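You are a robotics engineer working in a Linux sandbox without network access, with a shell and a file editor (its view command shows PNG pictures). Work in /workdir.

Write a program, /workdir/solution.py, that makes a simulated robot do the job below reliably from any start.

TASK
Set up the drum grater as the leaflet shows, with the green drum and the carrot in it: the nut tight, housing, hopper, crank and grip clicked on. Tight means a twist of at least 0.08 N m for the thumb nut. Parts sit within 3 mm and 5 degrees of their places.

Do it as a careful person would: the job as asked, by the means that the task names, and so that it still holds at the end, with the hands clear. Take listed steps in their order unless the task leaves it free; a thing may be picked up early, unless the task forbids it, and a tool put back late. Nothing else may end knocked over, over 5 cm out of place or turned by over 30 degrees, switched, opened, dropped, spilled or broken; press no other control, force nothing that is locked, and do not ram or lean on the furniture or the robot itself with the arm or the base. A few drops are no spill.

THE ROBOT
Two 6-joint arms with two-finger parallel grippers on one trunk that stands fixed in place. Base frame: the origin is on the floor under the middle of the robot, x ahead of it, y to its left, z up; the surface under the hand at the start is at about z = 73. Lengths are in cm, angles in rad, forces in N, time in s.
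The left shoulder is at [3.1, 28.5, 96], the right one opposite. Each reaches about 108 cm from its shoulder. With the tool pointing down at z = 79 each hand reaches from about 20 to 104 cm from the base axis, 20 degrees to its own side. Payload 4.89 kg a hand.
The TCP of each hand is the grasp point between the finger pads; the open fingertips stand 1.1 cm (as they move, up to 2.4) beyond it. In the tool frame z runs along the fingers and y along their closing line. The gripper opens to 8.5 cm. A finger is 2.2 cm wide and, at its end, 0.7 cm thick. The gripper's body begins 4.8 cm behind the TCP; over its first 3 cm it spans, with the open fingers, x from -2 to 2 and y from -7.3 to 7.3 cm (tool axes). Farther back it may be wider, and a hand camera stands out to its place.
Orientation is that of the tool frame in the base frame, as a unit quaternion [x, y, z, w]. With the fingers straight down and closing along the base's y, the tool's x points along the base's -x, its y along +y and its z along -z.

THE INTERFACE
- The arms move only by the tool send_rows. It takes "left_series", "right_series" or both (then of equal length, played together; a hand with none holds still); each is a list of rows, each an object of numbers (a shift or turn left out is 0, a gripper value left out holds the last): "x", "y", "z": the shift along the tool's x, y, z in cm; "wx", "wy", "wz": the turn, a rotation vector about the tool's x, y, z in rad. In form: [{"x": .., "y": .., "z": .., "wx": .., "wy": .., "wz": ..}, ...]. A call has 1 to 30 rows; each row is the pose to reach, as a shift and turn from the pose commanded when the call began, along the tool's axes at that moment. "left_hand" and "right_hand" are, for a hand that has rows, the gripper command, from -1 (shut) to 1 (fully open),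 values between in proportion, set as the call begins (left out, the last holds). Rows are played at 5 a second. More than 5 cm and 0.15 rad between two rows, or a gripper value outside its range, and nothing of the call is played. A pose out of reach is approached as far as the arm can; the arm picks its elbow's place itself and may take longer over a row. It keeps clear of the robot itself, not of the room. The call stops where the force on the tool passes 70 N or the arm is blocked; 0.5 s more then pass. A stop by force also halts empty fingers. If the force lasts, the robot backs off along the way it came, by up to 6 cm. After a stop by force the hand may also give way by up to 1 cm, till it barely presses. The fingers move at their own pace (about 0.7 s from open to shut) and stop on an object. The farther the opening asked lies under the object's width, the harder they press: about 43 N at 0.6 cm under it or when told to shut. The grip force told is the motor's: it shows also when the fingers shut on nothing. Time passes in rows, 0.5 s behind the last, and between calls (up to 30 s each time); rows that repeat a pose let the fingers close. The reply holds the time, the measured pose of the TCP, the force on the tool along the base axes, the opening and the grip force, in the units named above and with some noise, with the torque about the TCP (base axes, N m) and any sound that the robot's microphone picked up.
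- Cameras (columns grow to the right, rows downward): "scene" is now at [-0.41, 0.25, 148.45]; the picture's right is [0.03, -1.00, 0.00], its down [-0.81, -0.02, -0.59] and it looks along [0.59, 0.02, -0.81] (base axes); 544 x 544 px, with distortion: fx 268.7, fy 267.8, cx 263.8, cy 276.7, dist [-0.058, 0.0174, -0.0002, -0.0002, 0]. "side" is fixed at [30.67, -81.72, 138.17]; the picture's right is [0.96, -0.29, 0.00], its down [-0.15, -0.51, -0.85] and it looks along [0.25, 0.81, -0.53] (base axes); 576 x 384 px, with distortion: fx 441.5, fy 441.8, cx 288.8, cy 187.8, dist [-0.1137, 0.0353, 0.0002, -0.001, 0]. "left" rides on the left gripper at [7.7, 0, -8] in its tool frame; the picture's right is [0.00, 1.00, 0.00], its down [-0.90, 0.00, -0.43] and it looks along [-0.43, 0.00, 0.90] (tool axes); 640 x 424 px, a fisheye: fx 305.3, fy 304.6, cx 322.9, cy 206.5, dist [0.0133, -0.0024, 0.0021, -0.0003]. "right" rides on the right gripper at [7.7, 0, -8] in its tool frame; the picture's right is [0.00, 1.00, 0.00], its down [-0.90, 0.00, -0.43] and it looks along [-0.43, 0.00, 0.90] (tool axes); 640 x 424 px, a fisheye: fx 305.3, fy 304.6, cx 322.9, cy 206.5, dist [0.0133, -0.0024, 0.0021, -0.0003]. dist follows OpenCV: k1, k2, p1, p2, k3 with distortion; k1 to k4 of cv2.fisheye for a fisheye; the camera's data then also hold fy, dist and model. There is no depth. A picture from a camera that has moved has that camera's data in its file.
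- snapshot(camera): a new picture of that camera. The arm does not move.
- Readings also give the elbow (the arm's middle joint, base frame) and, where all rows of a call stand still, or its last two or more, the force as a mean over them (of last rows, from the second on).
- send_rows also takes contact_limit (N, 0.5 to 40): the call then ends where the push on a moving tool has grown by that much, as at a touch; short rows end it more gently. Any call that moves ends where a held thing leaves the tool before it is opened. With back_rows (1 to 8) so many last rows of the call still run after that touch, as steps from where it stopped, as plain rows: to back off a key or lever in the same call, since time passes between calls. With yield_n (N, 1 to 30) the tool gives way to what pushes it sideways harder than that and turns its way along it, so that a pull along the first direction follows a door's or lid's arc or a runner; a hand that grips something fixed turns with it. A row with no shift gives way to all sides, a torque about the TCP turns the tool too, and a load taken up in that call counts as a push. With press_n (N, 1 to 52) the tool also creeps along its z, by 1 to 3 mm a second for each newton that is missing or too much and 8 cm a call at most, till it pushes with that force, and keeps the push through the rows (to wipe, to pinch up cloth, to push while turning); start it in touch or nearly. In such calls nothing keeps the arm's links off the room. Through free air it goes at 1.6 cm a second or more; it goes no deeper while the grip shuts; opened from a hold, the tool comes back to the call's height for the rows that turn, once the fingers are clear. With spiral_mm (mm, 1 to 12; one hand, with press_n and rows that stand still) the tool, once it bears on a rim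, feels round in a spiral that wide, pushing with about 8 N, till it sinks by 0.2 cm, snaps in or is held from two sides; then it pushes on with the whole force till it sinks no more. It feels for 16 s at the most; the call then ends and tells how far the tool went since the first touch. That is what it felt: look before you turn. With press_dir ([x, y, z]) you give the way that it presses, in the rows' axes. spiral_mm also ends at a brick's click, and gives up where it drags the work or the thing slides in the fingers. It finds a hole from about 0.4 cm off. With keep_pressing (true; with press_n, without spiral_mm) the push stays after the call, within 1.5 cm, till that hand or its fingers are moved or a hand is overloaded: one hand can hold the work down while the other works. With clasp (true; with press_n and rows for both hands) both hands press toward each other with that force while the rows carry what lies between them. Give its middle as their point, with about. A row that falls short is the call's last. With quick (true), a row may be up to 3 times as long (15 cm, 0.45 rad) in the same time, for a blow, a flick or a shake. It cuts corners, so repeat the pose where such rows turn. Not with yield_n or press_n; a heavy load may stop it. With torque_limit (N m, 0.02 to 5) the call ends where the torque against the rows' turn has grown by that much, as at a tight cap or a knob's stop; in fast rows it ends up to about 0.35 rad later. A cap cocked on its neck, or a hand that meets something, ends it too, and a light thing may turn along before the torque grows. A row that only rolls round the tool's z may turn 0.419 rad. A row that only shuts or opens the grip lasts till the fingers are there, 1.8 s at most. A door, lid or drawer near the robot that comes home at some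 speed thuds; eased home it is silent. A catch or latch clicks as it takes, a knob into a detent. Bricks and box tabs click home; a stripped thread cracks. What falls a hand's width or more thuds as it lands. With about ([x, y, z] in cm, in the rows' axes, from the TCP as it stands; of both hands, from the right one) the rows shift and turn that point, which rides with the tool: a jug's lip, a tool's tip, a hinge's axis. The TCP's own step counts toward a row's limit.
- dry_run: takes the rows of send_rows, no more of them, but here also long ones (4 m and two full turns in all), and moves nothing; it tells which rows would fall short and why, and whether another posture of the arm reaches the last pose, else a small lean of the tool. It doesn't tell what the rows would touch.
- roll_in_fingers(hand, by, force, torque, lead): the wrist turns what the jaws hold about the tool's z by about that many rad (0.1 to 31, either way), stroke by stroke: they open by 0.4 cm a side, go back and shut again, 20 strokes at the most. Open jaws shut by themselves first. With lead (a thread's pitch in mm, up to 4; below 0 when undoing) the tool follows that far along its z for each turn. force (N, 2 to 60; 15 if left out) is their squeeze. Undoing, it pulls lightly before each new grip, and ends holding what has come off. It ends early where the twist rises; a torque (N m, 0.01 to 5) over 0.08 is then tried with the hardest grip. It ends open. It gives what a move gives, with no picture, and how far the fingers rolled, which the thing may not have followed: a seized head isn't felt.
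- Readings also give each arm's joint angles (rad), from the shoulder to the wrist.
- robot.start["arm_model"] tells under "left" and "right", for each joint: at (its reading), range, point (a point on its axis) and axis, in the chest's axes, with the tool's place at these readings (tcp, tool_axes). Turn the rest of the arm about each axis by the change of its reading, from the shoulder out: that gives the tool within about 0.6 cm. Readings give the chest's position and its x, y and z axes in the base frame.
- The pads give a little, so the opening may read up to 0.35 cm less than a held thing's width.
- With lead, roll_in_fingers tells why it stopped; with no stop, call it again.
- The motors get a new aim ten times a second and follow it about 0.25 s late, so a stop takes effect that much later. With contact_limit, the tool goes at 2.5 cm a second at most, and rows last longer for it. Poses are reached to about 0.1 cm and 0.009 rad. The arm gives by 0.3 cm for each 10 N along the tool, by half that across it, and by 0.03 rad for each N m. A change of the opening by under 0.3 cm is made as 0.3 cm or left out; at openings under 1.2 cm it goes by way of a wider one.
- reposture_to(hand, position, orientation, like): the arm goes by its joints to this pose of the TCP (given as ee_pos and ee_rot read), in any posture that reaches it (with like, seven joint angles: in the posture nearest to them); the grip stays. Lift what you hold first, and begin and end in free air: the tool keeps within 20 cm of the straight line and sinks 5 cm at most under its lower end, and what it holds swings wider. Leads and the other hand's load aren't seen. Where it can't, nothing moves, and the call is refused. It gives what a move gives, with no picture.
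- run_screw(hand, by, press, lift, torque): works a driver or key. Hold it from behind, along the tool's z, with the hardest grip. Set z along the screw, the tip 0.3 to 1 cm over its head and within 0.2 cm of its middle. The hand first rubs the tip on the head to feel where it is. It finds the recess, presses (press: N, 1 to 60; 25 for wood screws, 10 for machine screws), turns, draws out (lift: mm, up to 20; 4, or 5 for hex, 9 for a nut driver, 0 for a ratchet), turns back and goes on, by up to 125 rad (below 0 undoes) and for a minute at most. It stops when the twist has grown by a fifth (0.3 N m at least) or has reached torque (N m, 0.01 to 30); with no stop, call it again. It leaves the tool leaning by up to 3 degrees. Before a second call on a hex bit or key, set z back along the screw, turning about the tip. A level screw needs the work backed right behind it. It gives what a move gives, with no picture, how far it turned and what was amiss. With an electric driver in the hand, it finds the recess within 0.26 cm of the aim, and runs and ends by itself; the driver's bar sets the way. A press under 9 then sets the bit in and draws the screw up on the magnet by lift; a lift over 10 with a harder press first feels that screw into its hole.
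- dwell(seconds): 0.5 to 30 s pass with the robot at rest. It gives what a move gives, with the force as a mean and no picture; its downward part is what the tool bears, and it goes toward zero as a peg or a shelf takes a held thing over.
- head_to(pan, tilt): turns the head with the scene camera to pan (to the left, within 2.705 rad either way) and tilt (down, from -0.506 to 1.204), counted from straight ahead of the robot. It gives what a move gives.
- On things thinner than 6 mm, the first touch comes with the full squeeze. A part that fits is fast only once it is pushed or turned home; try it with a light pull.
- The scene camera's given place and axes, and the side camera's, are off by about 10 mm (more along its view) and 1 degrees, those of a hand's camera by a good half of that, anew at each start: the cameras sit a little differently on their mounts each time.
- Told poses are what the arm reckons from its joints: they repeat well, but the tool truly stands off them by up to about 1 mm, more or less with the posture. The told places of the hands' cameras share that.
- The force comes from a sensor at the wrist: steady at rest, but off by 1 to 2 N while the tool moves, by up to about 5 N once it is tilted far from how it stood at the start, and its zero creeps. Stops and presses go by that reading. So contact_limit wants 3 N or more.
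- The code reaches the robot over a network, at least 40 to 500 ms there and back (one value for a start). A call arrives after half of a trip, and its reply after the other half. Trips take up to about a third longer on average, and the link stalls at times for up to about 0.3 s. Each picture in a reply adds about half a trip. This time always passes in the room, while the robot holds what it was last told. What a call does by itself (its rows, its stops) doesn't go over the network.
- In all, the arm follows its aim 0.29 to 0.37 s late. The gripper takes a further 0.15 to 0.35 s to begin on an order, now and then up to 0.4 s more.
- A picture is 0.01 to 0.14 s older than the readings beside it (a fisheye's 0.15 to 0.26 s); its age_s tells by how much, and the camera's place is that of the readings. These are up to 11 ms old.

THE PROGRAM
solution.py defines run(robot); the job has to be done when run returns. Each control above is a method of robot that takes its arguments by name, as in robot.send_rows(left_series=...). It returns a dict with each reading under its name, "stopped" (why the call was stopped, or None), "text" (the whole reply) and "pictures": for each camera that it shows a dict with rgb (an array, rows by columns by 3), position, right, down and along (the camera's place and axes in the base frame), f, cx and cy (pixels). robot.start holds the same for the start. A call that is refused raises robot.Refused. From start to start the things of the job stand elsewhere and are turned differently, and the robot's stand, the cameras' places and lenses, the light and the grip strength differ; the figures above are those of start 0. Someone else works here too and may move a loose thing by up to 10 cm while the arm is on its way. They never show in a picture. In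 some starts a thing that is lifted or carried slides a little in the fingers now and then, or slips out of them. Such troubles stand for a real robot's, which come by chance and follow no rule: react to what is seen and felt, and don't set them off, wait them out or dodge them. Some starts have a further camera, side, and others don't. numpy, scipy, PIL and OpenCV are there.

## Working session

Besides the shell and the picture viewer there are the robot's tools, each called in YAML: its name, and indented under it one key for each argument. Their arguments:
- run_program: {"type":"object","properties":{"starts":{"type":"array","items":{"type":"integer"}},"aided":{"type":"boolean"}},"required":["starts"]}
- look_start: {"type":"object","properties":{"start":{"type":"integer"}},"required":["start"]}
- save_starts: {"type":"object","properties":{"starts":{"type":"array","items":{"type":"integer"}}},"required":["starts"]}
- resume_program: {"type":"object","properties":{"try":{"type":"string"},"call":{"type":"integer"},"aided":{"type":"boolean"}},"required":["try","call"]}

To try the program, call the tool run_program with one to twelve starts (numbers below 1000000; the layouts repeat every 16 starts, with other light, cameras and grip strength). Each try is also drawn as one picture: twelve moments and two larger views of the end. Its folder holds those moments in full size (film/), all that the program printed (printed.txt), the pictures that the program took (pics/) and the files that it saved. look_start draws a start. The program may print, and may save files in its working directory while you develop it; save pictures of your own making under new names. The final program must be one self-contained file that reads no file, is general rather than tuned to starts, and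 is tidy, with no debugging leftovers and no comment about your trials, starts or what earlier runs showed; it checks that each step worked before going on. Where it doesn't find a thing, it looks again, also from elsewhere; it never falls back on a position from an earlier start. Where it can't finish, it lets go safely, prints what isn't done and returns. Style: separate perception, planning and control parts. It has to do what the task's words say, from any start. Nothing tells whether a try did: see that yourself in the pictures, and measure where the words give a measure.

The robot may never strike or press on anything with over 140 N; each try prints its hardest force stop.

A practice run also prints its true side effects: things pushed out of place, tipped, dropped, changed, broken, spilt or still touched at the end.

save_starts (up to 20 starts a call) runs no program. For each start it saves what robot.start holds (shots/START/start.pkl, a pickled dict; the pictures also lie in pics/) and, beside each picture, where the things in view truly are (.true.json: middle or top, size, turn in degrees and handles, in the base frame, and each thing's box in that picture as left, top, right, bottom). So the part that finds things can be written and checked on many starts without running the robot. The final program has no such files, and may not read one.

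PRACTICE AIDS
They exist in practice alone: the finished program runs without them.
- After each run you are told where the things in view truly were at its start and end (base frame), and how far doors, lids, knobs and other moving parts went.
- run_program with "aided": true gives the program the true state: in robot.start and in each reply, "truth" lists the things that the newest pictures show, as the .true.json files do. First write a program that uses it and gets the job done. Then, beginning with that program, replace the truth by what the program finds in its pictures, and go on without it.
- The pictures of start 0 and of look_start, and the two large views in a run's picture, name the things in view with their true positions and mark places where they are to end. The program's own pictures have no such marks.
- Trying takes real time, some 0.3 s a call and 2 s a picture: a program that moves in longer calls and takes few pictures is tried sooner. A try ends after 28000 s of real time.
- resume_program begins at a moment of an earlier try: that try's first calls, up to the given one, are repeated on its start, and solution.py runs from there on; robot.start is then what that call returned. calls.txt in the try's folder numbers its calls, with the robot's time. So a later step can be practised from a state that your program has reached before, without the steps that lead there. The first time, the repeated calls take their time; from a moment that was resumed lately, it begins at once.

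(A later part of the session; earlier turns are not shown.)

```bash
cd /workdir; cat dev/run_dev.py; cat dev/t30.py | head -60; ls runs/059_start67; grep -n -i "drum" runs/059_start67/log.txt | tail -70 | cut -c1-220
```

```text
# ---- development harness
import pickle,time,os,sys,traceback
from PIL import Image
np.set_printoptions(precision=3,suppress=True,linewidth=200)
LOG=open('log.txt','w'); _print=print; IMS=[]
def print(*a):
    LOG.write(' '.join(f'{x:.3f}' if isinstance(x,float) else str(x) for x in a)+'\n'); LOG.flush()
def overlay(view,items,sz=240,pad=20):
    tr=[Trace(s,T,view,3,b) for s,T,b in items]
    px=np.concatenate([t.pixels for t in tr])
    if len(px)==0: return np.zeros((sz,sz,3),np.uint8)
    centre=(px.min(0)+px.max(0))/2; half=(px.max(0)-px.min(0)).max()/2+pad
    k=sz/(2*half); M=np.array([[k,0,sz/2-k*centre[0]],[0,k,sz/2-k*centre[1]]])
    im=cv2.warpAffine(view.rgb,M,(sz,sz),flags=cv2.INTER_CUBIC)
    for t in tr:
        g,f=t.match(1.0)
        for p,q in zip(t.pixels@M[:,:2].T+M[:,2],f):
            cv2.circle(im,(int(p[0]*16),int(p[1]*16)),14,(0,255,0) if q>.25 else (0,90,255),-1,cv2.LINE_AA,4)
    return im[::-1,::-1].copy()
class Proxy:
    def __init__(s,robot): s.r=robot; s.n=0; s.start=robot.start; s.Refused=robot.Refused; s.raw=[]
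    def __getattr__(s,k):
        f=getattr(s.r,k)
        def call(**kw):
            if time.time()-T0>CAP: raise TimeoutError('cap')
            try: r=f(**kw)
            except s.Refused as e:
                print('  # REFUSED',e,{a:(b[:2] if 'series' in a else b) for a,b in kw.items()}); checkpoint(f'ref{s.n}',s,JOB.body); raise
            s.n+=1
            if k=='snapshot':
                s.raw.append((s.n,kw['camera'],r['pictures'][kw['camera']],W.gaps.get(kw['camera']))); print(f'  #{s.n} pic',kw['camera']); r.get('heard') and print('  # heard in snapshot',r['heard']); return r
            h='right' if ('right_series' in kw or kw.get('hand')=='right') else 'left'
            opts={a:(np.round(b,2) if not isinstance(b,(str,bool)) else b) for a,b in kw.items() if 'series' not in a}
            R=W.stand[:3,:3] if 'stand' in W.poses else np.eye(3)
            rows=len(kw.get(h+'_series',[]))
            known={'t','stopped','text','pictures','chest position','chest axes','head pan, tilt','truth'}
            extra={a:b for a,b in r.items() if a not in known and not a.startswith(('left','right','stopped'))}
            print(f'  #{s.n} t{r["t"]:.0f} {k if k!="send_rows" else ""} {h[0]}{rows}',' '.join(f'{a}={b}' for a,b in opts.items()),'F',np.round(np.array(r[h+'_force'])@R,1),'M',np.round(np.array(r[h+'_wrist_torque'])@R,2),'gap',r[h+'_finger_gap'],'P',carry(inverse(W.board),np.array(r[h+'_ee_pos'])).round(2) if (len(opts) or rows==4) and 'stand' in W.poses else '',('LF %s %s LP %s'%(np.round(np.array(r['left_force'])@R,1),np.round(np.array(r['left_wrist_torque'])@R,2),carry(inverse(W.board),np.array(r['left_ee_pos'])).round(2))) if W.steadying and (len(opts) or 'left_series' in kw and h=='right') else '',(r['stopped'] or '').replace('the force on the tool changed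 by as much as was asked','TOUCH').split('; the commanded')[0],extra or '')
            if os.path.exists('/workdir/dev/TEXT') and ('spiral_mm' in opts or k!='send_rows'): print('     ',[l for l in r['text'].split('\n') if not l.startswith(('left','right','chest','head','t:'))])
            return r
        return call
def hook(cls,name,after):
    f=getattr(cls,name)
    def g(self,*a,**k):
        before={n:W.where(n) for n in list(W.poses)+[h[0] for h in W.held.values() if h]}
        r=f(self,*a,**k); after(r,before,*a,**k); return r
    setattr(cls,name,g)
def show(label,name,views,before,q=None,pic=True):
    T=W.where(name); B=nearest_twin(name,before[name],T) if name in before else T; R=W.stand[:3,:3]
    d=offset(B,T,SHAPES[name].centre); bl=in_the_way(W.blockers(name),views,T[:3,3],SHAPES[name].radius+3)
    print(f' {label} {name} im{len(IMS)} q','%.2f'%(quality(SHAPES[name],T,views,bl) if q is None else q),'moved',(d[:3]@R).round(2),(d[3:]@R/DEG).round(1),'at',carry(inverse(W.board),T[:3,3]).round(2))
    for v in views if pic else []:
        im=overlay(v,[(SHAPES[name],T,bl)]); cv2.putText(im,f'{len(IMS)} {label} {name}',(3,14),0,.5,(255,255,0),1,cv2.LINE_AA); IMS.append(im)
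hook(Scout,'examine',lambda r,b,hand,name:show('examine',name,r,b))
hook(Scout,'confirm',lambda r,b,name,views:show('confirm',name,views[-1:],b))
hook(Scout,'follow_held',lambda r,b,hand,views:show('held' if r else 'SLID',W.held[hand][0],views,b))
_fs=Scout.fit_slid
def fs(self,hand,views):
    r=_fs(self,hand,views); CUR['views']=views; u=self.fit_unslid(hand,views); d=offset(self.gripped[hand],inverse(W.tools[hand])@r[1],carry(inverse(self.gripped[hand]),Z*1.5))
    print(' fit_slid',len(views),'views unslid %.2f slid %.2f'%(u[0],r[0]),'by',d[:3].round(2),(d[3:]/DEG).round(0),'gap',W.gaps[hand]); return r
Scout.fit_slid=fs
hook(Scout,'find_held',lambda r,b,hand:show('FOUND' if r else 'NOTFOUND',W.held[hand][0],CUR['views'],b))
hook(Scout,'measure_fitted',lambda r,b,name,views,sh,tu,*a:show('fitted' if sh!=0.3 else 'seated',name,views[-1:] if sh!=0.3 else views,b,r,pic=sh==0.3 or name==CUR.get('base')))
hook(Scout,'measure_stand',lambda r,b,views:show('stand','stand',views[-1:],b,r,pic=CUR.get('base')=='stand'))
hook(Scout,'seated',lambda r,b,name,views:print(' SEATED',name,r,np.round(SEATS[name].miss(W,W.poses[name])*np.array([1,1,1/DEG]),2) if name in W.poses else 'lost'))
hook(Fitter,'advance',lambda r,b,hand,name,beyond:print(' advanced',name,'short',JOB.fitter.short_of(name)))
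hook(Fitter,'slide_in',lambda r,b,hand,name:print(' slid in',name,r,'short',JOB.fitter.short_of(name)))
hook(Fitter,'push_harder',lambda r,b,hand,name,most:print(' CLICK',name,r,'grip force',JOB.body.reading['left_grasp_force'],JOB.body.reading['right_grasp_force']))
hook(Fitter,'press_home',lambda r,b,name:print(' PRESSED HOME',name,r))
hook(Fitter,'squeeze_grip',lambda r,b:print(' SQUEEZED',r))
hook(Fitter,'screw_on',lambda r,b,hold,begun:print(' SCREWED',r,'short',JOB.fitter.short_of('nut')))
hook(Handler,'hand_over',lambda r,b,giver:print(' HANDED OVER by',giver,r))
hook(Scout,'hunt',lambda r,b,name:print(' HUNTED',name,carry(inverse(W.board),W.poses[name][:3,3]),W.poses[name][2,:3]))
hook(Scout,'review',lambda r,b,name,views:r and print(' REVIEW moved'))
hook(Handler,'pick',lambda r,b,name,hold,views:print(' picked',name,hold.hand,'tilt',hold.grasp.tilt,'w',hold.grasp.width,'open',hold.opening))
CUR={}; CAP=6000; MAXREC=99
def finish(proxy,body):
    pickle.dump(dict(raw=proxy.raw,mounts={h:m.error for h,m in body.mounts.items()}),open('raw.pkl','wb'))
    for k in range(0,len(IMS),40):
        ims=IMS[k:k+40]; S=np.zeros((240*-(-len(ims)//8),1920,3),np.uint8)
        for i,m in enumerate(ims): S[i//8*240:i//8*240+240,i%8*240:i%8*240+240]=m
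        Image.fromarray(S).save(f'ov{k//40}.png')
def world_state(w): return dict(w.__dict__,arms={h:a.__dict__ for h,a in w.arms.items()})
def checkpoint(tag,proxy,body):
    print(f'== {tag} after call {proxy.n} real {time.time()-T0:.0f} cpu {time.process_time():.0f}')
    pickle.dump(dict(scout={k:v for k,v in JOB.scout.__dict__.items() if k not in ('body','world','views','sides')},grasps={h:g.__dict__ for h,g in JOB.handler.grasps.items()},world=world_state(W),mounts={h:m.error for h,m in body.mounts.items()},n=proxy.n),open(f'ck_{tag}.pkl','wb'))
def restore(path,proxy):
    D=pickle.load(open(path,'rb')); w=World.__new__(World); w.__dict__.update(D['world']); arms={}
    for h,d in w.arms.items(): arms[h]=Arm.__new__(Arm); arms[h].__dict__.update(d)
    w.arms=arms; w.__dict__.setdefault('balked',[])
    if 'board' not in w.__dict__:
        w.board=w.stand; w.level=w.board[2,3]; w.fitted=['stand','bowl','housing','drum']; w.poses['drum']=w.where('drum'); w.held['left']=None; w.steadying=True
    job=Job(proxy,w); proxy.n=D['n']
    for h in HANDS: job.body.mounts[h].error=D['mounts'][h]
    job.scout.__dict__.update(D.get('scout',{}))
    for h,g in D.get('grasps',{}).items(): job.handler.grasps[h]=Grasp(**g)
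    return job
_step=Job.step
def step(self,name):
    CUR['base']=SEATS[name].base; checkpoint(name,self.body.robot,self.body); _step(self,name)
Job.step=step
_rec=Job.recover
def rec(self,name,afresh):
    checkpoint(f'rec{self.body.robot.n}',self.body.robot,self.body); CUR['recs']=CUR.get('recs',[])+[name]
    if CUR['recs'].count(name)>MAXREC: raise TimeoutError('enough')
    _rec(self,name,afresh)
Job.recover=rec
_sw=Screwing.swing_to
def sw(self,goal,step,**o):
    a=self.angle; T=self.body.tool(self.hand); N=turn(self.axis*a,self.centre)@self.nominal; d=inverse(N)@T
    print(f'   swing {a:.2f} -> {goal:.2f} step {step} of {self.first:.1f}..{self.last:.1f} off',d[:3,3].round(2),rotation_vector(d).round(3),'q',W.joints[self.hand].round(2)); return _sw(self,goal,step,**o)
Screwing.swing_to=sw
_init=Job.__init__
def init(self,robot,world=None):
    global W,JOB
    global World
    K=World
    if world: World=lambda start: world
    _init(self,robot); World=K; W=self.world; JOB=self
Job.__init__=init
_run=run
def run(robot):
    global T0
    proxy=Proxy(robot); T0=time.time()
    try:
        if not TODO:
            job=Job(proxy); job.prepare()
            for name in SEATS: job.step(name)
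            checkpoint('check',proxy,JOB.body); job.check_bowl(); job.finish()
        else:
            job=restore(RESUME,proxy) if RESUME else Job(proxy)
            if not RESUME: job.prepare()
            for name in TODO: job.step(name)
        checkpoint('end',proxy,JOB.body)
    except Exception:
        print(traceback.format_exc()); _print(traceback.format_exc()[-400:])
    finally:
        finish(proxy,JOB.body); _print('real',round(time.time()-T0),'cpu',round(time.process_time()))
# parts dropped near their seats: is there a route, any hold, or nothing?
exec(open('/workdir/dev/lib.py').read())
def load(path):
    D=pickle.load(open(path,'rb')); w=World.__new__(World); w.__dict__.update(D['world']); arms={}
    for h,d in w.arms.items(): arms[h]=Arm.__new__(Arm); arms[h].__dict__.update(d)
    w.arms=arms; w.__dict__.setdefault('balked',[]); w.steadying=False; w.held=dict.fromkeys(HANDS)
    w.joints={h:w.arms[h].solve(PARKED[h])[0] for h in HANDS}; w.gaps=dict.fromkeys(HANDS,6.0); w.tools=dict(PARKED); true_up(w); return w
def drop(w,name,rng,spread=5.0):
    shape=SHAPES[name]; seat=SEATS[name]
    tree=cKDTree(np.concatenate([carry(T,t.skin) for t,T in w.things([name])]))
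    mid=carry(seat.home(w),shape.centre)-seat.way(w)*(seat.lead+3)
    while True:
        k=rng.integers(len(RESTS[name])); up=RESTS[name][k]
        spot=np.array([*(mid[:2]+rng.normal(0,spread,2)),w.level])
        spot[2]+=PLATE_TOP*(w.off_plate(spot)<-0.5)-BOARD_THICK*(w.off_board(spot)>0)
        R=(turn(Z*rng.uniform(0,7))@turn(swing(up,Z) if up[2]>-0.999 else X*np.pi))[:3,:3]
        rise=-((shape.corners-shape.centre)@R[2]).min(); T=pose(R,spot+Z*rise-R@shape.centre)
        o=carry(T,shape.skin)
        if (o[:,2]-w.ground(o)).min()<-0.1: continue
        hi=o[o[:,2]>spot[2]+0.3]
        if tree.query(hi)[0].min()>0.25 and (spot[2]>w.level+1 or w.off_plate(o[o[:,2]<w.level+1.6]).min()>0) and np.linalg.norm(spot[:2]-w.poses.get('bowl' if name!='bowl' else 'x',shift(0,0,0))[:2,3])>4: return k,T
RUNS=[r.replace('027_start101','028_start117') for r in sorted(glob.glob('/workdir/runs/02[6-9]_start*'))]+['/workdir/runs/053_start60']
def cases(name,n):
    for i in range(n):
        rng=np.random.default_rng(i); run=RUNS[i%len(RUNS)]; w=load(f'{run}/ck_{name}.pkl'); k,w.poses[name]=drop(w,name,rng); yield i,run.split('_start')[1],k,w
if __name__=='__main__':
  for name in sys.argv[2:]:
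    tally={}
    for i,run,k,w in cases(name,int(sys.argv[1])):
        t=time.time(); cost,take,leave=plan_transfer(w,name)
        kind='route' if take else 'hold' if any(Site(Space(w,h,[name],making_way=True),name,w.poses[name],-lifting_way(w,name)).best() for h in HANDS) else 'none'
        tally[kind]=tally.get(kind,0)+1
        if kind!='route': print(' ',name,i,'start',run,'rest',k,kind,carry(inverse(w.stand)@w.poses[name],SHAPES[name].centre).round(1),round(time.time()-t,1),flush=True)
    print(name,tally,flush=True)
calls.txt
ck_bowl.pkl
ck_bush.pkl
ck_crank.pkl
ck_drum.pkl
ck_housing.pkl
ck_rec127.pkl
ck_rec181.pkl
ck_rec188.pkl
ck_rec255.pkl
ck_rec278.pkl
ck_rec334.pkl
ck_rec366.pkl
ck_rec419.pkl
ck_rec455.pkl
ck_rec486.pkl
ck_rec76.pkl
film
film.png
log.txt
ov0.png
ov1.png
ov2.png
pics
printed.txt
raw.pkl
solution.py
54:DROP PLAN {'drum': (np.str_('close'), 0.8682238028378846), 'nut': (np.str_('close'), 0.7228912846379114), 'hopper': (np.str_('near'), 0.9085844719249441), 'pusher': (np.str_('travel'), 0.6831574180392047)}
140:== drum after call 100 real 262 cpu 44
146: examine drum im25 q 0.74 moved [-0.    0.06 -0.  ] [41.6 -0.3 -0.4] at [-37.98  -6.47   3.94]
149: confirm drum im27 q 0.67 moved [ 0.03 -0.03  0.01] [ 1.5 -0.1  0.1] at [-37.95  -6.51   3.94]
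155: held drum im28 q 0.56 moved [ 0.06 -0.1   0.07] [-0.  -0.5 -0.5] at [-37.87  -6.49   7.93]
156: picked drum left tilt 0 w 5.760 open 7.960
159: held drum im29 q 0.66 moved [-0.02  0.04 -0.01] [-0.   0.2  0.1] at [-22.24  -0.12  12.21]
166: held drum im31 q 0.71 moved [ 0.02 -0.03 -0.03] [ 0.   0.5 -0.2] at [-19.31   0.03  12.2 ]
172: INJECTED DROP drum close [-11.1  -0.   12.2]
177: advanced drum short 0.152
178: slid in drum False short 0.152
181:drum: the drum did not go into its seat
202: HUNTED drum [-19.1     5.366   2.761] [ 0.949 -0.03   0.315]
207: examine drum im35 q 0.71 moved [ 0.01  0.07 -0.09] [ 2.3 -0.3  0.7] at [-19.1    5.44   2.7 ]
210: confirm drum im37 q 0.70 moved [0.01 0.01 0.01] [ 1.6 -0.6  0.3] at [-19.08   5.48   2.71]
216: held drum im38 q 0.64 moved [ 0.02  0.04 -0.  ] [-0.1  0.1 -0. ] at [-21.81   8.28   3.71]
217: picked drum left tilt 0 w 5.760 open 7.960
220: held drum im39 q 0.72 moved [0.04 0.03 0.07] [-0.  -0.4 -0. ] at [-22.18   0.11  12.24]
227: held drum im41 q 0.68 moved [-0.   -0.07 -0.13] [ 0.2  0.8 -0.4] at [-19.29   0.03  12.15]
235: advanced drum short 0.204
236: slid in drum True short 0.204
243: seated drum im45 q 0.41 moved [-0.02  0.03 -0.1 ] [-0.2  0.3  0.2] at [-5.92  0.08 12.19]
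244: SEATED drum True [0.22 0.04 0.37]
298: fitted drum im54 q 0.47 moved [-0.04 -0.06 -0.01] [0.  0.  0.2] at [-5.68 -0.04 12.21]
315: fitted drum im56 q 0.50 moved [ 0.    0.01 -0.05] [ 0.2  0.2 -0.2] at [-5.58  0.09 12.17]
321: fitted drum im58 q 0.41 moved [-0.    0.   -0.01] [ 0.5 -0.1 -0.1] at [-5.58  0.1  12.16]
340: fitted drum im59 q 0.25 moved [-0.01 -0.01  0.02] [ 0.  -0.2  0.1] at [-5.68  0.05 12.13]
366: fitted drum im67 q 0.00 moved [0. 0. 0.] [0. 0. 0.] at [-5.77  0.1  12.21]
390: fitted drum im71 q 0.44 moved [ 0.   -0.01 -0.08] [-0.4 -0.2 -0.2] at [-5.68  0.06 12.1 ]
403: fitted drum im73 q 0.00 moved [0. 0. 0.] [0. 0. 0.] at [-5.77  0.12 12.18]
455: fitted drum im82 q 0.47 moved [ 0.01 -0.   -0.06] [-0.2 -0.3 -0.2] at [-5.66  0.06 12.11]
468: fitted drum im84 q 0.24 moved [ 0.    0.01 -0.01] [-0.3  0.1  0.1] at [-5.65  0.06 12.17]
475: fitted drum im86 q 0.18 moved [0. 0. 0.] [0. 0. 0.] at [-5.62  0.07 12.16]
508: fitted drum im89 q 0.43 moved [ 0.01 -0.01 -0.06] [-0.9 -0.2 -0.3] at [-5.65  0.07 12.09]
521: fitted drum im91 q 0.18 moved [0. 0. 0.] [0. 0. 0.] at [-5.65  0.07 12.19]
528: fitted drum im93 q 0.14 moved [0. 0. 0.] [0. 0. 0.] at [-5.61  0.07 12.18]
587: fitted drum im101 q 0.49 moved [ 0.   -0.03 -0.05] [ 0.1 -0.1 -0.3] at [-5.68  0.06 12.11]
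599: fitted drum im103 q 0.18 moved [0. 0. 0.] [0. 0. 0.] at [-5.67  0.09 12.16]
606: fitted drum im105 q 0.15 moved [0. 0. 0.] [0. 0. 0.] at [-5.62  0.09 12.16]
638: fitted drum im108 q 0.38 moved [-0.01 -0.04 -0.04] [ 0.  -0.  -0.1] at [-5.67  0.03 12.13]
654: fitted drum im110 q 0.18 moved [0. 0. 0.] [0. 0. 0.] at [-5.63  0.07 12.17]
661: fitted drum im112 q 0.16 moved [0. 0. 0.] [0. 0. 0.] at [-5.59  0.08 12.16]
```

```bash
cd /workdir; cat src/20_view.py | sed -n 1,172p; cat dev/lib.py; sed -n 195,260p runs/059_start67/log.txt | cut -c1-200; grep -l raw.pkl dev/*.py
```

```text
# ---------------------------------------------------------------- perception

MOUNT = pose(axes([-0.4295, 0, 0.9031], Y), [7.695, 0, -7.93])   # a hand's camera in its tool frame


class Mount:
    """Where a camera truly sits, relative to the place that is told for it."""

    def __init__(self):
        self.error = np.eye(4)


class View:
    """One picture, with the geometry of its camera."""

    def __init__(self, picture, mount, gap=None):
        self.rgb = np.asarray(picture['rgb'], np.uint8)
        self.told = pose(axes(picture['along'], np.asarray(picture['right'], float)), picture['position'])
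        self.mount = mount
        self.focal = np.array([picture['f'], picture.get('fy', picture['f'])], float)
        self.middle = np.array([picture['cx'], picture['cy']], float)
        self.dist = np.concatenate([np.ravel(picture.get('dist', [])), np.zeros(5)])
        self.fisheye = picture.get('model') == 'fisheye'
        self.smooth = cv2.GaussianBlur(self.rgb.astype(np.float32), (0, 0), 0.7)
        self.usable = np.zeros(self.rgb.shape[:2], np.uint8)
        self.usable[3:-3, 3:-3] = 1
        self.white = np.ones(3, np.float32) * np.percentile(self.smooth.mean(axis=2), 75)
        self._edge_maps, self._colour_maps = {}, None
        if gap is not None:
            self._mask_gripper(gap)

    def _mask_gripper(self, gap):
        rows, columns = np.indices(self.usable.shape)
        covered = (np.hypot(columns - self.middle[0], rows - self.middle[1]) > 1.06 * self.focal[0]).astype(np.uint8)
        lattice = np.array(list(itertools.product((-1, 0, 1), repeat=3)), float)
        to_camera = inverse(MOUNT @ self.mount.error)
        for T, size in gripper_boxes(gap)[:9]:
            outline = cv2.convexHull(np.round(self.pixels(carry(to_camera @ T, lattice * size))).astype(np.int32))
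            cv2.fillConvexPoly(covered, outline, 1)
        self.usable[cv2.dilate(covered, np.ones((5, 5), np.uint8)) > 0] = 0

    @property
    def camera(self):
        return self.told @ self.mount.error

    @property
    def tool(self):
        return self.told @ inverse(MOUNT)

    def pixels(self, local):
        """Where points given in the camera's frame show; those behind it fall far outside."""
        k = self.dist
        depth = np.maximum(local[..., 2:], 1e-3)
        flat = local[..., :2] / depth
        r2 = np.minimum(np.sum(flat * flat, axis=-1, keepdims=True), 1e6 if self.fisheye else 3.0)
        if self.fisheye:
            r = np.sqrt(r2) + 1e-9
            a = np.arctan(r)
            a2 = a * a
            flat = flat * (a / r * (1 + a2 * (k[0] + a2 * (k[1] + a2 * (k[2] + a2 * k[3])))))
        else:
            flat = flat * (1 + r2 * (k[0] + r2 * (k[1] + r2 * k[4])))
        return flat * self.focal + self.middle

    def project(self, points):
        return self.pixels(carry(inverse(self.camera), points))

    def shows(self, pixels):
        height, width = self.usable.shape
        columns = np.clip(np.round(pixels[..., 0]), 0, width - 1).astype(int)
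        rows = np.clip(np.round(pixels[..., 1]), 0, height - 1).astype(int)
        return self.usable[rows, columns] > 0

    def steps(self, pixels, normals, reach):
        """How strongly the colour changes along each normal, in half-pixel steps."""
        offsets = np.arange(-reach - 0.5, reach + 0.75, 0.5)
        along = normals[:, ::-1] * [1, -1]
        lines = pixels[:, None] + offsets[None, :, None] * normals[:, None]
        profile = 0
        for side in (-1.2, 0, 1.2):
            where = (lines + side * along[:, None]).astype(np.float32)
            profile = profile + cv2.remap(self.smooth, where, None, cv2.INTER_LINEAR, borderMode=cv2.BORDER_REPLICATE)
        return offsets[1:-1], np.linalg.norm(profile[:, 2:] - profile[:, :-2], axis=2) / 3

    def balance(self, points):
        """Takes the colour of the grey board, seen at these points, for white."""
        pixels = self.project(points)
        pixels = np.round(pixels[self.shows(pixels)]).astype(int)
        colours = self.smooth[pixels[:, 1], pixels[:, 0]]
        colours = colours[(np.ptp(colours, axis=1) < 0.35 * colours.max(axis=1)) & (colours.max(axis=1) > 50)]
        if len(colours) >= 12:
            self.white, self._colour_maps = np.median(colours, axis=0), None

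    def colour_maps(self):
        """For each colour of the parts, how well each pixel has it (0 to 1)."""
        if self._colour_maps is None:
            hue, saturation, value = cv2.split(cv2.cvtColor((self.smooth / self.white).astype(np.float32), cv2.COLOR_RGB2HSV))
            hue = (hue + 60) % 360 - 60

            def band(x, *corners):
                return np.interp(x, corners, (0, 1, 1, 0)).astype(np.float32)

            lit = band(value, 0.08, 0.16, 9, 10)
            self._colour_maps = np.stack([
                band(hue, -25, -15, 9, 15) * band(saturation, 0.25, 0.42, 2, 3) * lit,
                band(hue, 75, 95, 165, 185) * band(saturation, 0.15, 0.3, 2, 3) * lit,
                band(hue, 33, 40, 60, 70) * band(saturation, 0.5, 0.65, 2, 3) * lit,
                band(hue, 8, 14, 36, 44) * band(saturation, 0.55, 0.7, 2, 3) * lit,
                band(value, -2, -1, 0.42, 0.62) * band(saturation * value, -2, -1, 0.09, 0.16),
                band(hue, 12, 20, 42, 52) * band(saturation, 0.2, 0.32, 0.7, 0.82) * lit,
                band(saturation, -2, -1, 0.22, 0.34) * band(value, 0.25, 0.42, 9, 10),
                band(hue, 2, 9, 40, 48) * band(saturation, 0.25, 0.38, 2, 3) * lit,
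                np.ones_like(hue)])
        return self._colour_maps

    def edge_maps(self, spread):
        """For eight directions, how clearly an edge of that direction runs within some pixels."""
        if spread not in self._edge_maps:
            image = cv2.GaussianBlur(self.smooth, (0, 0), 0.6)
            gx, gy = (cv2.Sobel(image, cv2.CV_32F, *order, scale=1 / 8) for order in ((1, 0), (0, 1)))
            xx, xy, yy = (cv2.GaussianBlur(np.sum(a * b, axis=2), (0, 0), 0.7) for a, b in ((gx, gx), (gx, gy), (gy, gy)))
            energy = xx + yy
            window = np.ones((2 * spread + 1,) * 2, np.uint8)
            maps = []
            for a in np.arange(8) * np.pi / 8:
                aligned = np.maximum(0, -((xx - yy) * np.cos(2 * a) + 2 * xy * np.sin(2 * a)) / (energy + 1e-6))
                found = cv2.dilate((aligned ** 2 * energy / (energy + 6.0 ** 2) * self.usable).astype(np.float32), window)
                found = cv2.blur(found, (spread | 1,) * 2)
                clutter = cv2.blur(found, (8 * spread + 9,) * 2)
                maps.append(np.where(self.usable > 0, np.clip(found - 0.6 * clutter, 0, 1), 0.2))
            self._edge_maps[spread] = (np.stack(maps) * 255).astype(np.uint8)
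        return self._edge_maps[spread]


class Trace:
    """The edges of a shape at a pose in one view, and the picture's edges near them."""

    def __init__(self, shape, T, view, reach, blockers=()):
        camera = view.camera
        self.index, self.weights = shape.seen_edges(carry(inverse(T), camera[:3, 3]))
        self.points = carry(T, shape.edge_points[self.index])
        keep = view.shows(view.project(self.points))
        for other, where in blockers:
            back = inverse(where)
            keep[keep] = ~other.hides(carry(back, camera[:3, 3]), carry(back, self.points[keep]))
        self.share = self.weights[keep].sum() / max(self.weights.sum(), 1e-9)
        self.index, self.weights, self.points = self.index[keep], self.weights[keep], self.points[keep]
        self.local = carry(inverse(camera), self.points)
        self.pixels = view.pixels(self.local)
        motion = np.stack([view.pixels(self.local + 1e-3 * d) - self.pixels for d in (X, Y, Z)], axis=2) / 1e-3
        ways = shape.edge_ways[self.index] @ (camera[:3, :3].T @ T[:3, :3]).T
        tangents = np.einsum('ijk,ik->ij', motion, ways)
        size = np.linalg.norm(tangents, axis=1) + 1e-9
        self.normals = tangents[:, ::-1] * [1, -1] / size[:, None]
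        self.weights = self.weights * np.minimum(1, size / np.linalg.norm(motion[:, 0], axis=1))
        self.slopes = np.einsum('ij,ijk->ik', self.normals, motion)
        self.gaps = self.strength = np.zeros((len(self.index), 1))
        if len(self.index):
            offsets, steps = view.steps(self.pixels, self.normals, reach)
            before, here, after = steps[:, :-2], steps[:, 1:-1], steps[:, 2:]
            peak = (here >= before) & (here > after)
            self.gaps = offsets[1:-1] + 0.25 * (after - before) / np.maximum(2 * here - before - after, 1e-6) * peak
            self.strength = peak * here ** 2 / (here ** 2 + 8.0 ** 2)

    def match(self, blur):
        """For each point the distance to its likeliest edge in pixels, and how well that fits."""
        fit = self.strength * np.exp(-0.5 * (self.gaps / blur) ** 2)
        best = fit.argmax(axis=1)
        rows = np.arange(len(fit))
        return self.gaps[rows, best], fit[rows, best]
import glob,pickle,sys,json,time,os
for _f in sorted(glob.glob('/workdir/src/[0-9]*.py')):
    if _f.split('/')[-1][:2]<=os.environ.get('UPTO','99'): exec(compile(open(_f).read(),_f,'exec'))
from PIL import Image
np.set_printoptions(precision=3,suppress=True,linewidth=200)
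def overlay(view,items,sz=380,pad=12,centre=None,half=None):
    tr=[Trace(s,T,view,3) for s,T in items]
    px=np.concatenate([t.pixels for t in tr])
    if centre is None:
        if len(px)==0: return np.zeros((sz,sz,3),np.uint8)
        centre=(px.min(0)+px.max(0))/2; half=(px.max(0)-px.min(0)).max()/2+pad
    k=sz/(2*half)
    M=np.array([[k,0,sz/2-k*centre[0]],[0,k,sz/2-k*centre[1]]])
    im=cv2.warpAffine(view.rgb,M,(sz,sz),flags=cv2.INTER_CUBIC)
    for t in tr:
        g,f=t.match(1.0)
        for p,q in zip(t.pixels@M[:,:2].T+M[:,2],f):
            cv2.circle(im,(int(p[0]*16),int(p[1]*16)),18,(0,255,0) if q>.25 else (0,90,255),-1,cv2.LINE_AA,4)
    return im[::-1,::-1].copy()
def sheet(ims,path,cols=5):
    h,w=ims[0].shape[:2]; rows=-(-len(ims)//cols)
    W=np.zeros((rows*h,cols*w,3),np.uint8)
    for i,m in enumerate(ims): W[i//cols*h:i//cols*h+h,i%cols*w:i%cols*w+w]=m
    Image.fromarray(W).save(path)
  #138 pic left
  #139 t312  l13  F [-0.3  0.4  0. ] M [-0.07 -0.04  0.02] gap 6.760 P    
  #140 t317  r20  F [ 0.8  1.7 -1.1] M [-0.23  0.09 -0.03] gap 5.510 P    
  #141 pic right
  #142 t322  r20  F [ 0.5  0.5 -1. ] M [-0.08  0.07 -0.01] gap 5.510 P    
  #143 t326  l17  F [-0.2  0.2  0.6] M [-0.04 -0.05  0.02] gap 6.760 P    
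  #144 pic left
 HUNTED drum [-19.1     5.366   2.761] [ 0.949 -0.03   0.315]
  #145 t331  l5  F [-0.4  0.2  0.1] M [-0.03 -0.04  0.03] gap 6.760 P    
  #146 pic left
  #147 t335  l13  F [-1.  -0.1  0.2] M [-0.02 -0.14  0.01] gap 6.760 P    
  #148 pic left
 examine drum im35 q 0.71 moved [ 0.01  0.07 -0.09] [ 2.3 -0.3  0.7] at [-19.1    5.44   2.7 ]
  #149 t341  l20 left_hand=0.87 F [ 0.3  0.4 -0.2] M [-0.04  0.04  0.02] gap 7.940 P [-21.02   5.74   7.97]   
  #150 pic left
 confirm drum im37 q 0.70 moved [0.01 0.01 0.01] [ 1.6 -0.6  0.3] at [-19.08   5.48   2.71]
  #151 t342  l2  F [-0.5  0.5 -0.1] M [-0.05 -0.04  0.02] gap 7.940 P    
  #152 t345  l10 contact_limit=8 F [-0.4  0.4  0.1] M [-0.04 -0.02  0.03] gap 7.940 P [-19.46   5.56   3.26]   
  #153 t347  l2 left_hand=-1.0 F [-0.3  0.4  0. ] M [-0.03 -0.01  0.02] gap 5.740 P [-19.47   5.56   3.26]   
  #154 t350  l10 contact_limit=7 F [-0.   0.4 -1.4] M [-0.01  0.04  0.01] gap 5.740 P [-22.23   8.29   4.25]   
  #155 pic left
 held drum im38 q 0.64 moved [ 0.02  0.04 -0.  ] [-0.1  0.1 -0. ] at [-21.81   8.28   3.71]
 picked drum left tilt 0 w 5.760 open 7.960
  #156 t352  l5  F [-0.2  0.2 -0.7] M [-0.05  0.03  0.02] gap 5.740 P    
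  #157 pic left
 held drum im39 q 0.72 moved [0.04 0.03 0.07] [-0.  -0.4 -0. ] at [-22.18   0.11  12.24]
 stand stand im40 q 0.00 moved [0. 0. 0.] [-0. -0.  0.] at [0.02 0.05 0.02]
 fitted housing im40 q 0.00 moved [0. 0. 0.] [0. 0. 0.] at [-0.46  0.05 12.22]
  #158 t354  l3  F [-0.7  0.2 -0.5] M [-0.05 -0.06  0.03] gap 5.740 P    
  #159 pic left
  #160 t358  r14  F [ 1.5  0.1 -0.3] M [-0.01  0.17  0.11] gap 5.510 P    
  #161 pic right
 held drum im41 q 0.68 moved [-0.   -0.07 -0.13] [ 0.2  0.8 -0.4] at [-19.29   0.03  12.15]
 stand stand im43 q 0.59 moved [-0.03 -0.07 -0.01] [-0. -0. -0.] at [ 0.   -0.01  0.01]
 fitted housing im43 q 0.79 moved [-0.01  0.01 -0.  ] [ 0. -0. -0.] at [-0.5  -0.01 12.21]
  #162 t362  r14  F [ 1.2  1.  -0.7] M [-0.14  0.16  0.  ] gap 5.510 P    
  #163 t364  l3  F [-0.6  0.2 -1. ] M [-0.04 -0.04  0.03] gap 5.740 P    
  #164 t365  l3  F [-0.7  0.1 -0.9] M [-0.03 -0.05  0.02] gap 5.740 P    
  #165 t371  l28 contact_limit=5 F [-0.7 -0.  -1.1] M [-0.04 -0.05  0.02] gap 5.740 P [-8.71  0.01 12.89]   
  #166 t376  l22 contact_limit=5 F [-0.6 -0.  -0.4] M [-0.03 -0.03  0.04] gap 5.740 P [-6.15  0.02 12.92]   
 advanced drum short 0.204
 slid in drum True short 0.204
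  #167 t380  r12  F [2.4 0.1 0.7] M [-0.09  0.27  0.17] gap 5.510 P    
  #168 pic right
  #169 t383  r10  F [ 0.5 -0.7  0.7] M [ 0.05 -0.06 -0.07] gap 5.510 P    
  #170 pic right
 stand stand im44 q 0.64 moved [ 0.    0.03 -0.01] [-0. -0.  0.] at [ 0.    0.02 -0.  ]
 fitted housing im44 q 0.68 moved [-0.    0.01  0.01] [-0.1  0.  -0.1] at [-0.5   0.02 12.21]
 seated drum im45 q 0.41 moved [-0.02  0.03 -0.1 ] [-0.2  0.3  0.2] at [-5.92  0.08 12.19]
 SEATED drum True [0.22 0.04 0.37]
== bush after call 170 real 414 cpu 57
  #171 t390  r15  F [1.3 0.6 0.3] M [-0.1   0.19  0.03] gap 5.510 P    
  #172 pic right
  #173 t394  r14  F [0.8 0.4 0.2] M [-0.06  0.08  0.  ] gap 5.510 P    
  #174 pic right
 examine bush im47 q 0.67 moved [0.01 0.01 0.01] [-0.5  0.1  0. ] at [20.21 -9.24 -0.01]
  #175 t396  r4 right_hand=0.27 F [ 1.   0.7 -0.6] M [-0.09  0.14 -0.01] gap 5.510 P [20.19 -9.3   8.38] LF [-0.5 -0.2 -0.4] [ 0.01 -0.02  0.02] LP [-6.16  0.02 12.92]  
  #176 pic right
 confirm bush im49 q 0.74 moved [-0.01 -0.01  0.01] [-0.  0.  0.] at [20.2  -9.25  0.  ]
  #177 t398  r2  F [1.9 0.5 0.1] M [-0.07  0.26  0.01] gap 5.510 P    
  #178 t400  r9 contact_limit=8 F [ 1.1  0.4 -0.4] M [-0.07  0.12  0.01] gap 5.510 P [20.2  -9.23  3.39] LF [-0.7 -0.3 -0.4] [ 0.02 -0.06  0.02] LP [-6.15  0.02 12.93]  
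  #179 t402  r2 right_hand=-1.0 F [ 1.3  0.2 -0.8] M [-0.04  0.16  0.01] gap 0.000 P [20.2  -9.23  3.4 ] LF [-0.5 -0.2 -0.4] [ 0.   -0.03  0.01] LP [-6.15  0.02 12.93]  
  #180 t404  r2 right_hand=0.27 F [ 1.3  0.3 -0.6] M [-0.04  0.17  0.01] gap 5.400 P [20.2  -9.23  3.4 ] LF [-0.5 -0.2 -0.4] [ 0.   -0.03  0.01] LP [-6.15  0.02 12.93]  
  #181 t406  r5  F [ 0.8  0.3 -0.9] M [-0.05  0.1  -0.02] gap 5.400 P    
bush: the fingers missed the bush
== rec181 after call 181 real 443 cpu 61
dev/run_dev.py
dev/sv.py
dev/t20.py
dev/t21.py
```

```bash
cd /workdir; sed -n 60,146p src/10_solid.py; sed -n 1,120p src/42_world.py
```

```text
    def __init__(self, solids, spacing=0.3, folds=1):
        self.solids, self.folds = solids, folds
        quads = np.concatenate([s.quads.reshape(-1, 4, 3) for s in solids])
        normals = np.concatenate([s.normals.reshape(-1, 3) for s in solids])
        colours = np.concatenate([np.resize(s.colour, len(s.normals)).repeat(s.normals.shape[1]) for s in solids])
        self.quads, self.quad_normals = quads, normals
        self.corners = np.unique(quads.reshape(-1, 3).round(3), axis=0)
        self.centre = (self.corners.min(0) + self.corners.max(0)) / 2
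        self.radius = float(np.linalg.norm(self.corners - self.centre, axis=1).max())
        self._sample_edges(np.concatenate([s.edges() for s in solids]), spacing)
        self._sample_faces(quads, normals, colours)
        self.skin = skin_points(quads, max(0.35, spacing))
        self._sketches = {}

    def _sample_edges(self, edges, spacing):
        lengths = np.linalg.norm(edges[:, 1] - edges[:, 0], axis=1)
        counts = np.maximum(1, np.round(lengths / spacing)).astype(int)
        index = np.repeat(np.arange(len(edges)), counts)
        share = (np.concatenate([np.arange(n) for n in counts]) + 0.5) / counts[index]
        edges = edges[index]
        self.edge_points = edges[:, 0] + share[:, None] * (edges[:, 1] - edges[:, 0])
        self.edge_ways = (edges[:, 1] - edges[:, 0]) / np.maximum(lengths[index, None], 1e-9)
        self.edge_faces = edges[:, 2:]
        self.edge_lengths = lengths[index] / counts[index] / spacing
        self.edge_sharp = np.sum(edges[:, 2] * edges[:, 3], axis=1) < np.cos(40 * DEG)

    def _sample_faces(self, quads, normals, colours, count=400):
        area = np.linalg.norm(np.cross(quads[:, 2] - quads[:, 0], quads[:, 3] - quads[:, 1]), axis=1)
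        random = np.random.default_rng(0)
        index = random.choice(len(quads), count, p=area / area.sum())
        u, v = random.uniform(0.1, 0.9, (2, count, 1))
        q = quads[index]
        self.face_points = (q[:, 0] * (1 - u) + q[:, 1] * u) * (1 - v) + (q[:, 3] * (1 - u) + q[:, 2] * u) * v
        self.face_normals, self.face_colours = normals[index], colours[index]

    def hides(self, eye, points, margin=0.12):
        """Which points lie behind this shape as seen from the eye, all in the shape's frame."""
        quads = (self.quads - eye).astype(np.float32)
        depth = np.sum(quads[:, 0] * self.quad_normals, axis=1)
        quads, normals, depth = quads[depth < 0], self.quad_normals[depth < 0], depth[depth < 0]
        rays = points - eye
        far = np.linalg.norm(rays, axis=1)
        rays = (rays / far[:, None]).astype(np.float32)
        walls = np.cross(quads, np.roll(quads, -1, axis=1))
        walls /= np.maximum(np.linalg.norm(walls, axis=2, keepdims=True), 1e-9)
        inside = (rays @ walls.transpose(1, 2, 0)).max(axis=0) < 1e-6
        ray, quad = np.nonzero(inside)
        slope = np.sum(rays[ray] * normals[quad], axis=1)
        before = (slope * far[ray] - depth[quad] < -0.01) & (slope * (far[ray] - margin) < depth[quad])
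        hidden = np.zeros(len(points), bool)
        hidden[ray[before]] = True
        return hidden

    def seen_edges(self, eye):
        """The edge points that show from the eye, and how much each of them counts."""
        facing = np.einsum('ijk,ik->ij', self.edge_faces, eye - self.edge_points) > 0
        outline = facing[:, 0] != facing[:, 1]
        index = np.nonzero(outline | (self.edge_sharp & facing[:, 0]))[0]
        index = index[~self.hides(eye, self.edge_points[index])]
        return index, np.where(outline[index], 1.0, 0.5) * self.edge_lengths[index]

    def seen_faces(self, eye):
        rays = eye - self.face_points
        facing = np.sum(self.face_normals * rays, axis=1) > 0.25 * np.linalg.norm(rays, axis=1)
        index = np.nonzero(facing)[0]
        return index[~self.hides(eye, self.face_points[index])]

    def sketch(self, direction):
        """A fixed number of edge points and of coloured face points that show from one of DIRECTIONS."""
        if direction not in self._sketches:
            eye = self.centre + DIRECTIONS[direction] * max(22, 3 * self.radius)
            edges, weights = self.seen_edges(eye)
            edges = edges[np.searchsorted(np.cumsum(weights), (np.arange(56) + 0.5) / 56 * weights.sum())]
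            faces = self.seen_faces(eye)
            coloured = faces[self.face_colours[faces] != ANY]
            self._sketches[direction] = edges, np.resize(coloured if len(coloured) else faces, 20)
        return self._sketches[direction]


def sphere(count):
    """Directions spread evenly over all sides."""
    z = 1 - (2 * np.arange(count) + 1) / count
    a = np.arange(count) * np.pi * (3 - np.sqrt(5))
    return np.column_stack([np.sqrt(1 - z * z) * np.cos(a), np.sqrt(1 - z * z) * np.sin(a), z])


DIRECTIONS = sphere(300)


TABLE_HEIGHT = 73.0
PARKED = {hand: pose(axes(-Z, -X), (42, 44 * side, 106)) for hand, side in zip(HANDS, (1, -1))}


class World:
    """What is known about where things are."""

    def __init__(self, start):
        self.arms = {hand: Arm(start, hand) for hand in HANDS}
        self.joints, self.tools, self.gaps = {}, {}, {}
        self.held = {hand: None for hand in HANDS}   # (name, the part's pose in the tool frame)
        self.steadying = False                       # whether the left hand holds the drum still in the housing
        self.poses = {}
        self.fitted = ['stand']
        self.balked = []                             # (hand, tool pose) that a hand has failed to reach or to grip at
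        self.level = TABLE_HEIGHT + BOARD_THICK
        self.board = None                            # the stand's first pose, which tells where the board lies

    @property
    def stand(self):
        return self.poses['stand']

    def busy(self, hand):
        return bool(self.held[hand]) or hand == 'left' and self.steadying

    def holder(self, name):
        return next((hand for hand, held in self.held.items() if held and held[0] == name), None)

    def posed(self, hold):
        """A copy of the world in which a hand has a hold."""
        world = copy.copy(self)
        world.joints = {**self.joints, hold.hand: self.arms[hold.hand].solve(hold.tool)[0]}
        world.gaps = {**self.gaps, hold.hand: hold.grasp.width}
        return world

    def off_board(self, points):
        """How far points lie outside the board's outline; below zero on the board."""
        return (np.abs(carry(inverse(self.board), points)[..., :2] - BOARD_MIDDLE) - BOARD_HALF).max(axis=-1)

    def off_plate(self, points):
        """The same for the stand's plate."""
        return (np.abs(carry(inverse(self.stand), points)[..., :2] - PLATE_MIDDLE) - PLATE_HALF).max(axis=-1)

    def ground(self, points):
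        """The height of the board, the table or the robot's trunk under points."""
        if self.board is None:
            return np.full(points.shape[:-1], self.level + 10)
        height = self.level - BOARD_THICK * (self.off_board(points) > 0.25)
        return np.where(points[..., 0] < 20, 81.0, height)

    def levels(self, spot, reach):
        """The heights on which a thing within reach of a spot may lie."""
        point = np.array([*spot, self.level])
        outside = self.off_board(point)
        return [self.level + rise for rise, near in ((0, outside < reach), (-BOARD_THICK, outside > -reach),
                                                     (PLATE_TOP, self.off_plate(point) < reach / 2)) if near]

    def things(self, without=()):
        """(shape, pose) of everything that is not in a hand."""
        return [(SHAPES[name.split(':')[0]], T) for name, T in self.poses.items() if name not in without]

    def vague(self):
        """The things whose form is known only roughly."""
        return [name for name in self.poses if ':' in name or name == 'pot']

    def blockers(self, *names):
        """(shape, pose) of the things whose form is known well enough to tell what they hide of some parts."""
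        carried = [(SHAPES[held[0]], self.tools[hand] @ held[1]) for hand, held in self.held.items() if held and held[0] not in names]
        return self.things([*names, *self.vague()]) + carried

    def where(self, name):
        """The pose of a part, whether it lies somewhere or is in a hand."""
        hand = self.holder(name)
        return self.tools[hand] @ self.held[hand][1] if hand else self.poses[name]

    def move(self, name, T):
        """Notes a new pose of a part; what is fitted to it goes along."""
        change = T @ inverse(self.poses[name])
        self.poses[name] = T
        for part in self.fitted[1:]:
            if SEATS[part].base == name:
                self.move(part, change @ self.poses[part])


def arm_balls(arm, q):
    """The tool's poses, and balls (centres, radii) that cover the arm up to the gripper, for rows of joint angles."""
    T, points = arm.forward(q)
    base, elbow, end, first, second = points.transpose(1, 0, 2)
    across, link = (first - end) / arm.aside, (second - first) / arm.wrist
    z = T[:, :3, 2]
    chains = [(base + 13.8 * across, elbow + 13.8 * across, 7, 6.2), (elbow, end, 9, 5.0),
              (end - 2 * across, first, 5, 4.2), (first - 2 * link, second, 5, 4.1),
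              (second - 3.3 * z, second + 11.5 * z, 7, 4.05)]
    centres = np.stack([a + share * (b - a) for a, b, n, _ in chains for share in np.linspace(0, 1, n)], axis=1)
    return T, centres, np.concatenate([np.full(n, r) for _, _, n, r in chains])


def box_distance(points, boxes):
    """How far points in the tool frame are from the nearest of some boxes; below zero inside one."""
    nearest = np.full(len(points), np.inf)
    for T, size in boxes:
        out = np.abs((points - T[:3, 3]) @ T[:3, :3]) - size
        nearest = np.minimum(nearest, np.linalg.norm(np.maximum(out, 0), axis=1) + np.minimum(out.max(axis=1), 0))
    return nearest


@functools.lru_cache(maxsize=None)
def gripper_corners(gap):
    return np.concatenate([carry(T, BOX_CORNERS * size) for T, size in gripper_boxes(gap)])


@functools.lru_cache(maxsize=None)
def gripper_skin(gap):
    lattice = np.array(list(itertools.product(np.linspace(-1, 1, 3), np.linspace(-1, 1, 3), np.linspace(-1, 1, 5))))
    return np.concatenate([carry(T, lattice * size) for T, size in gripper_boxes(gap)])


class Space:
```

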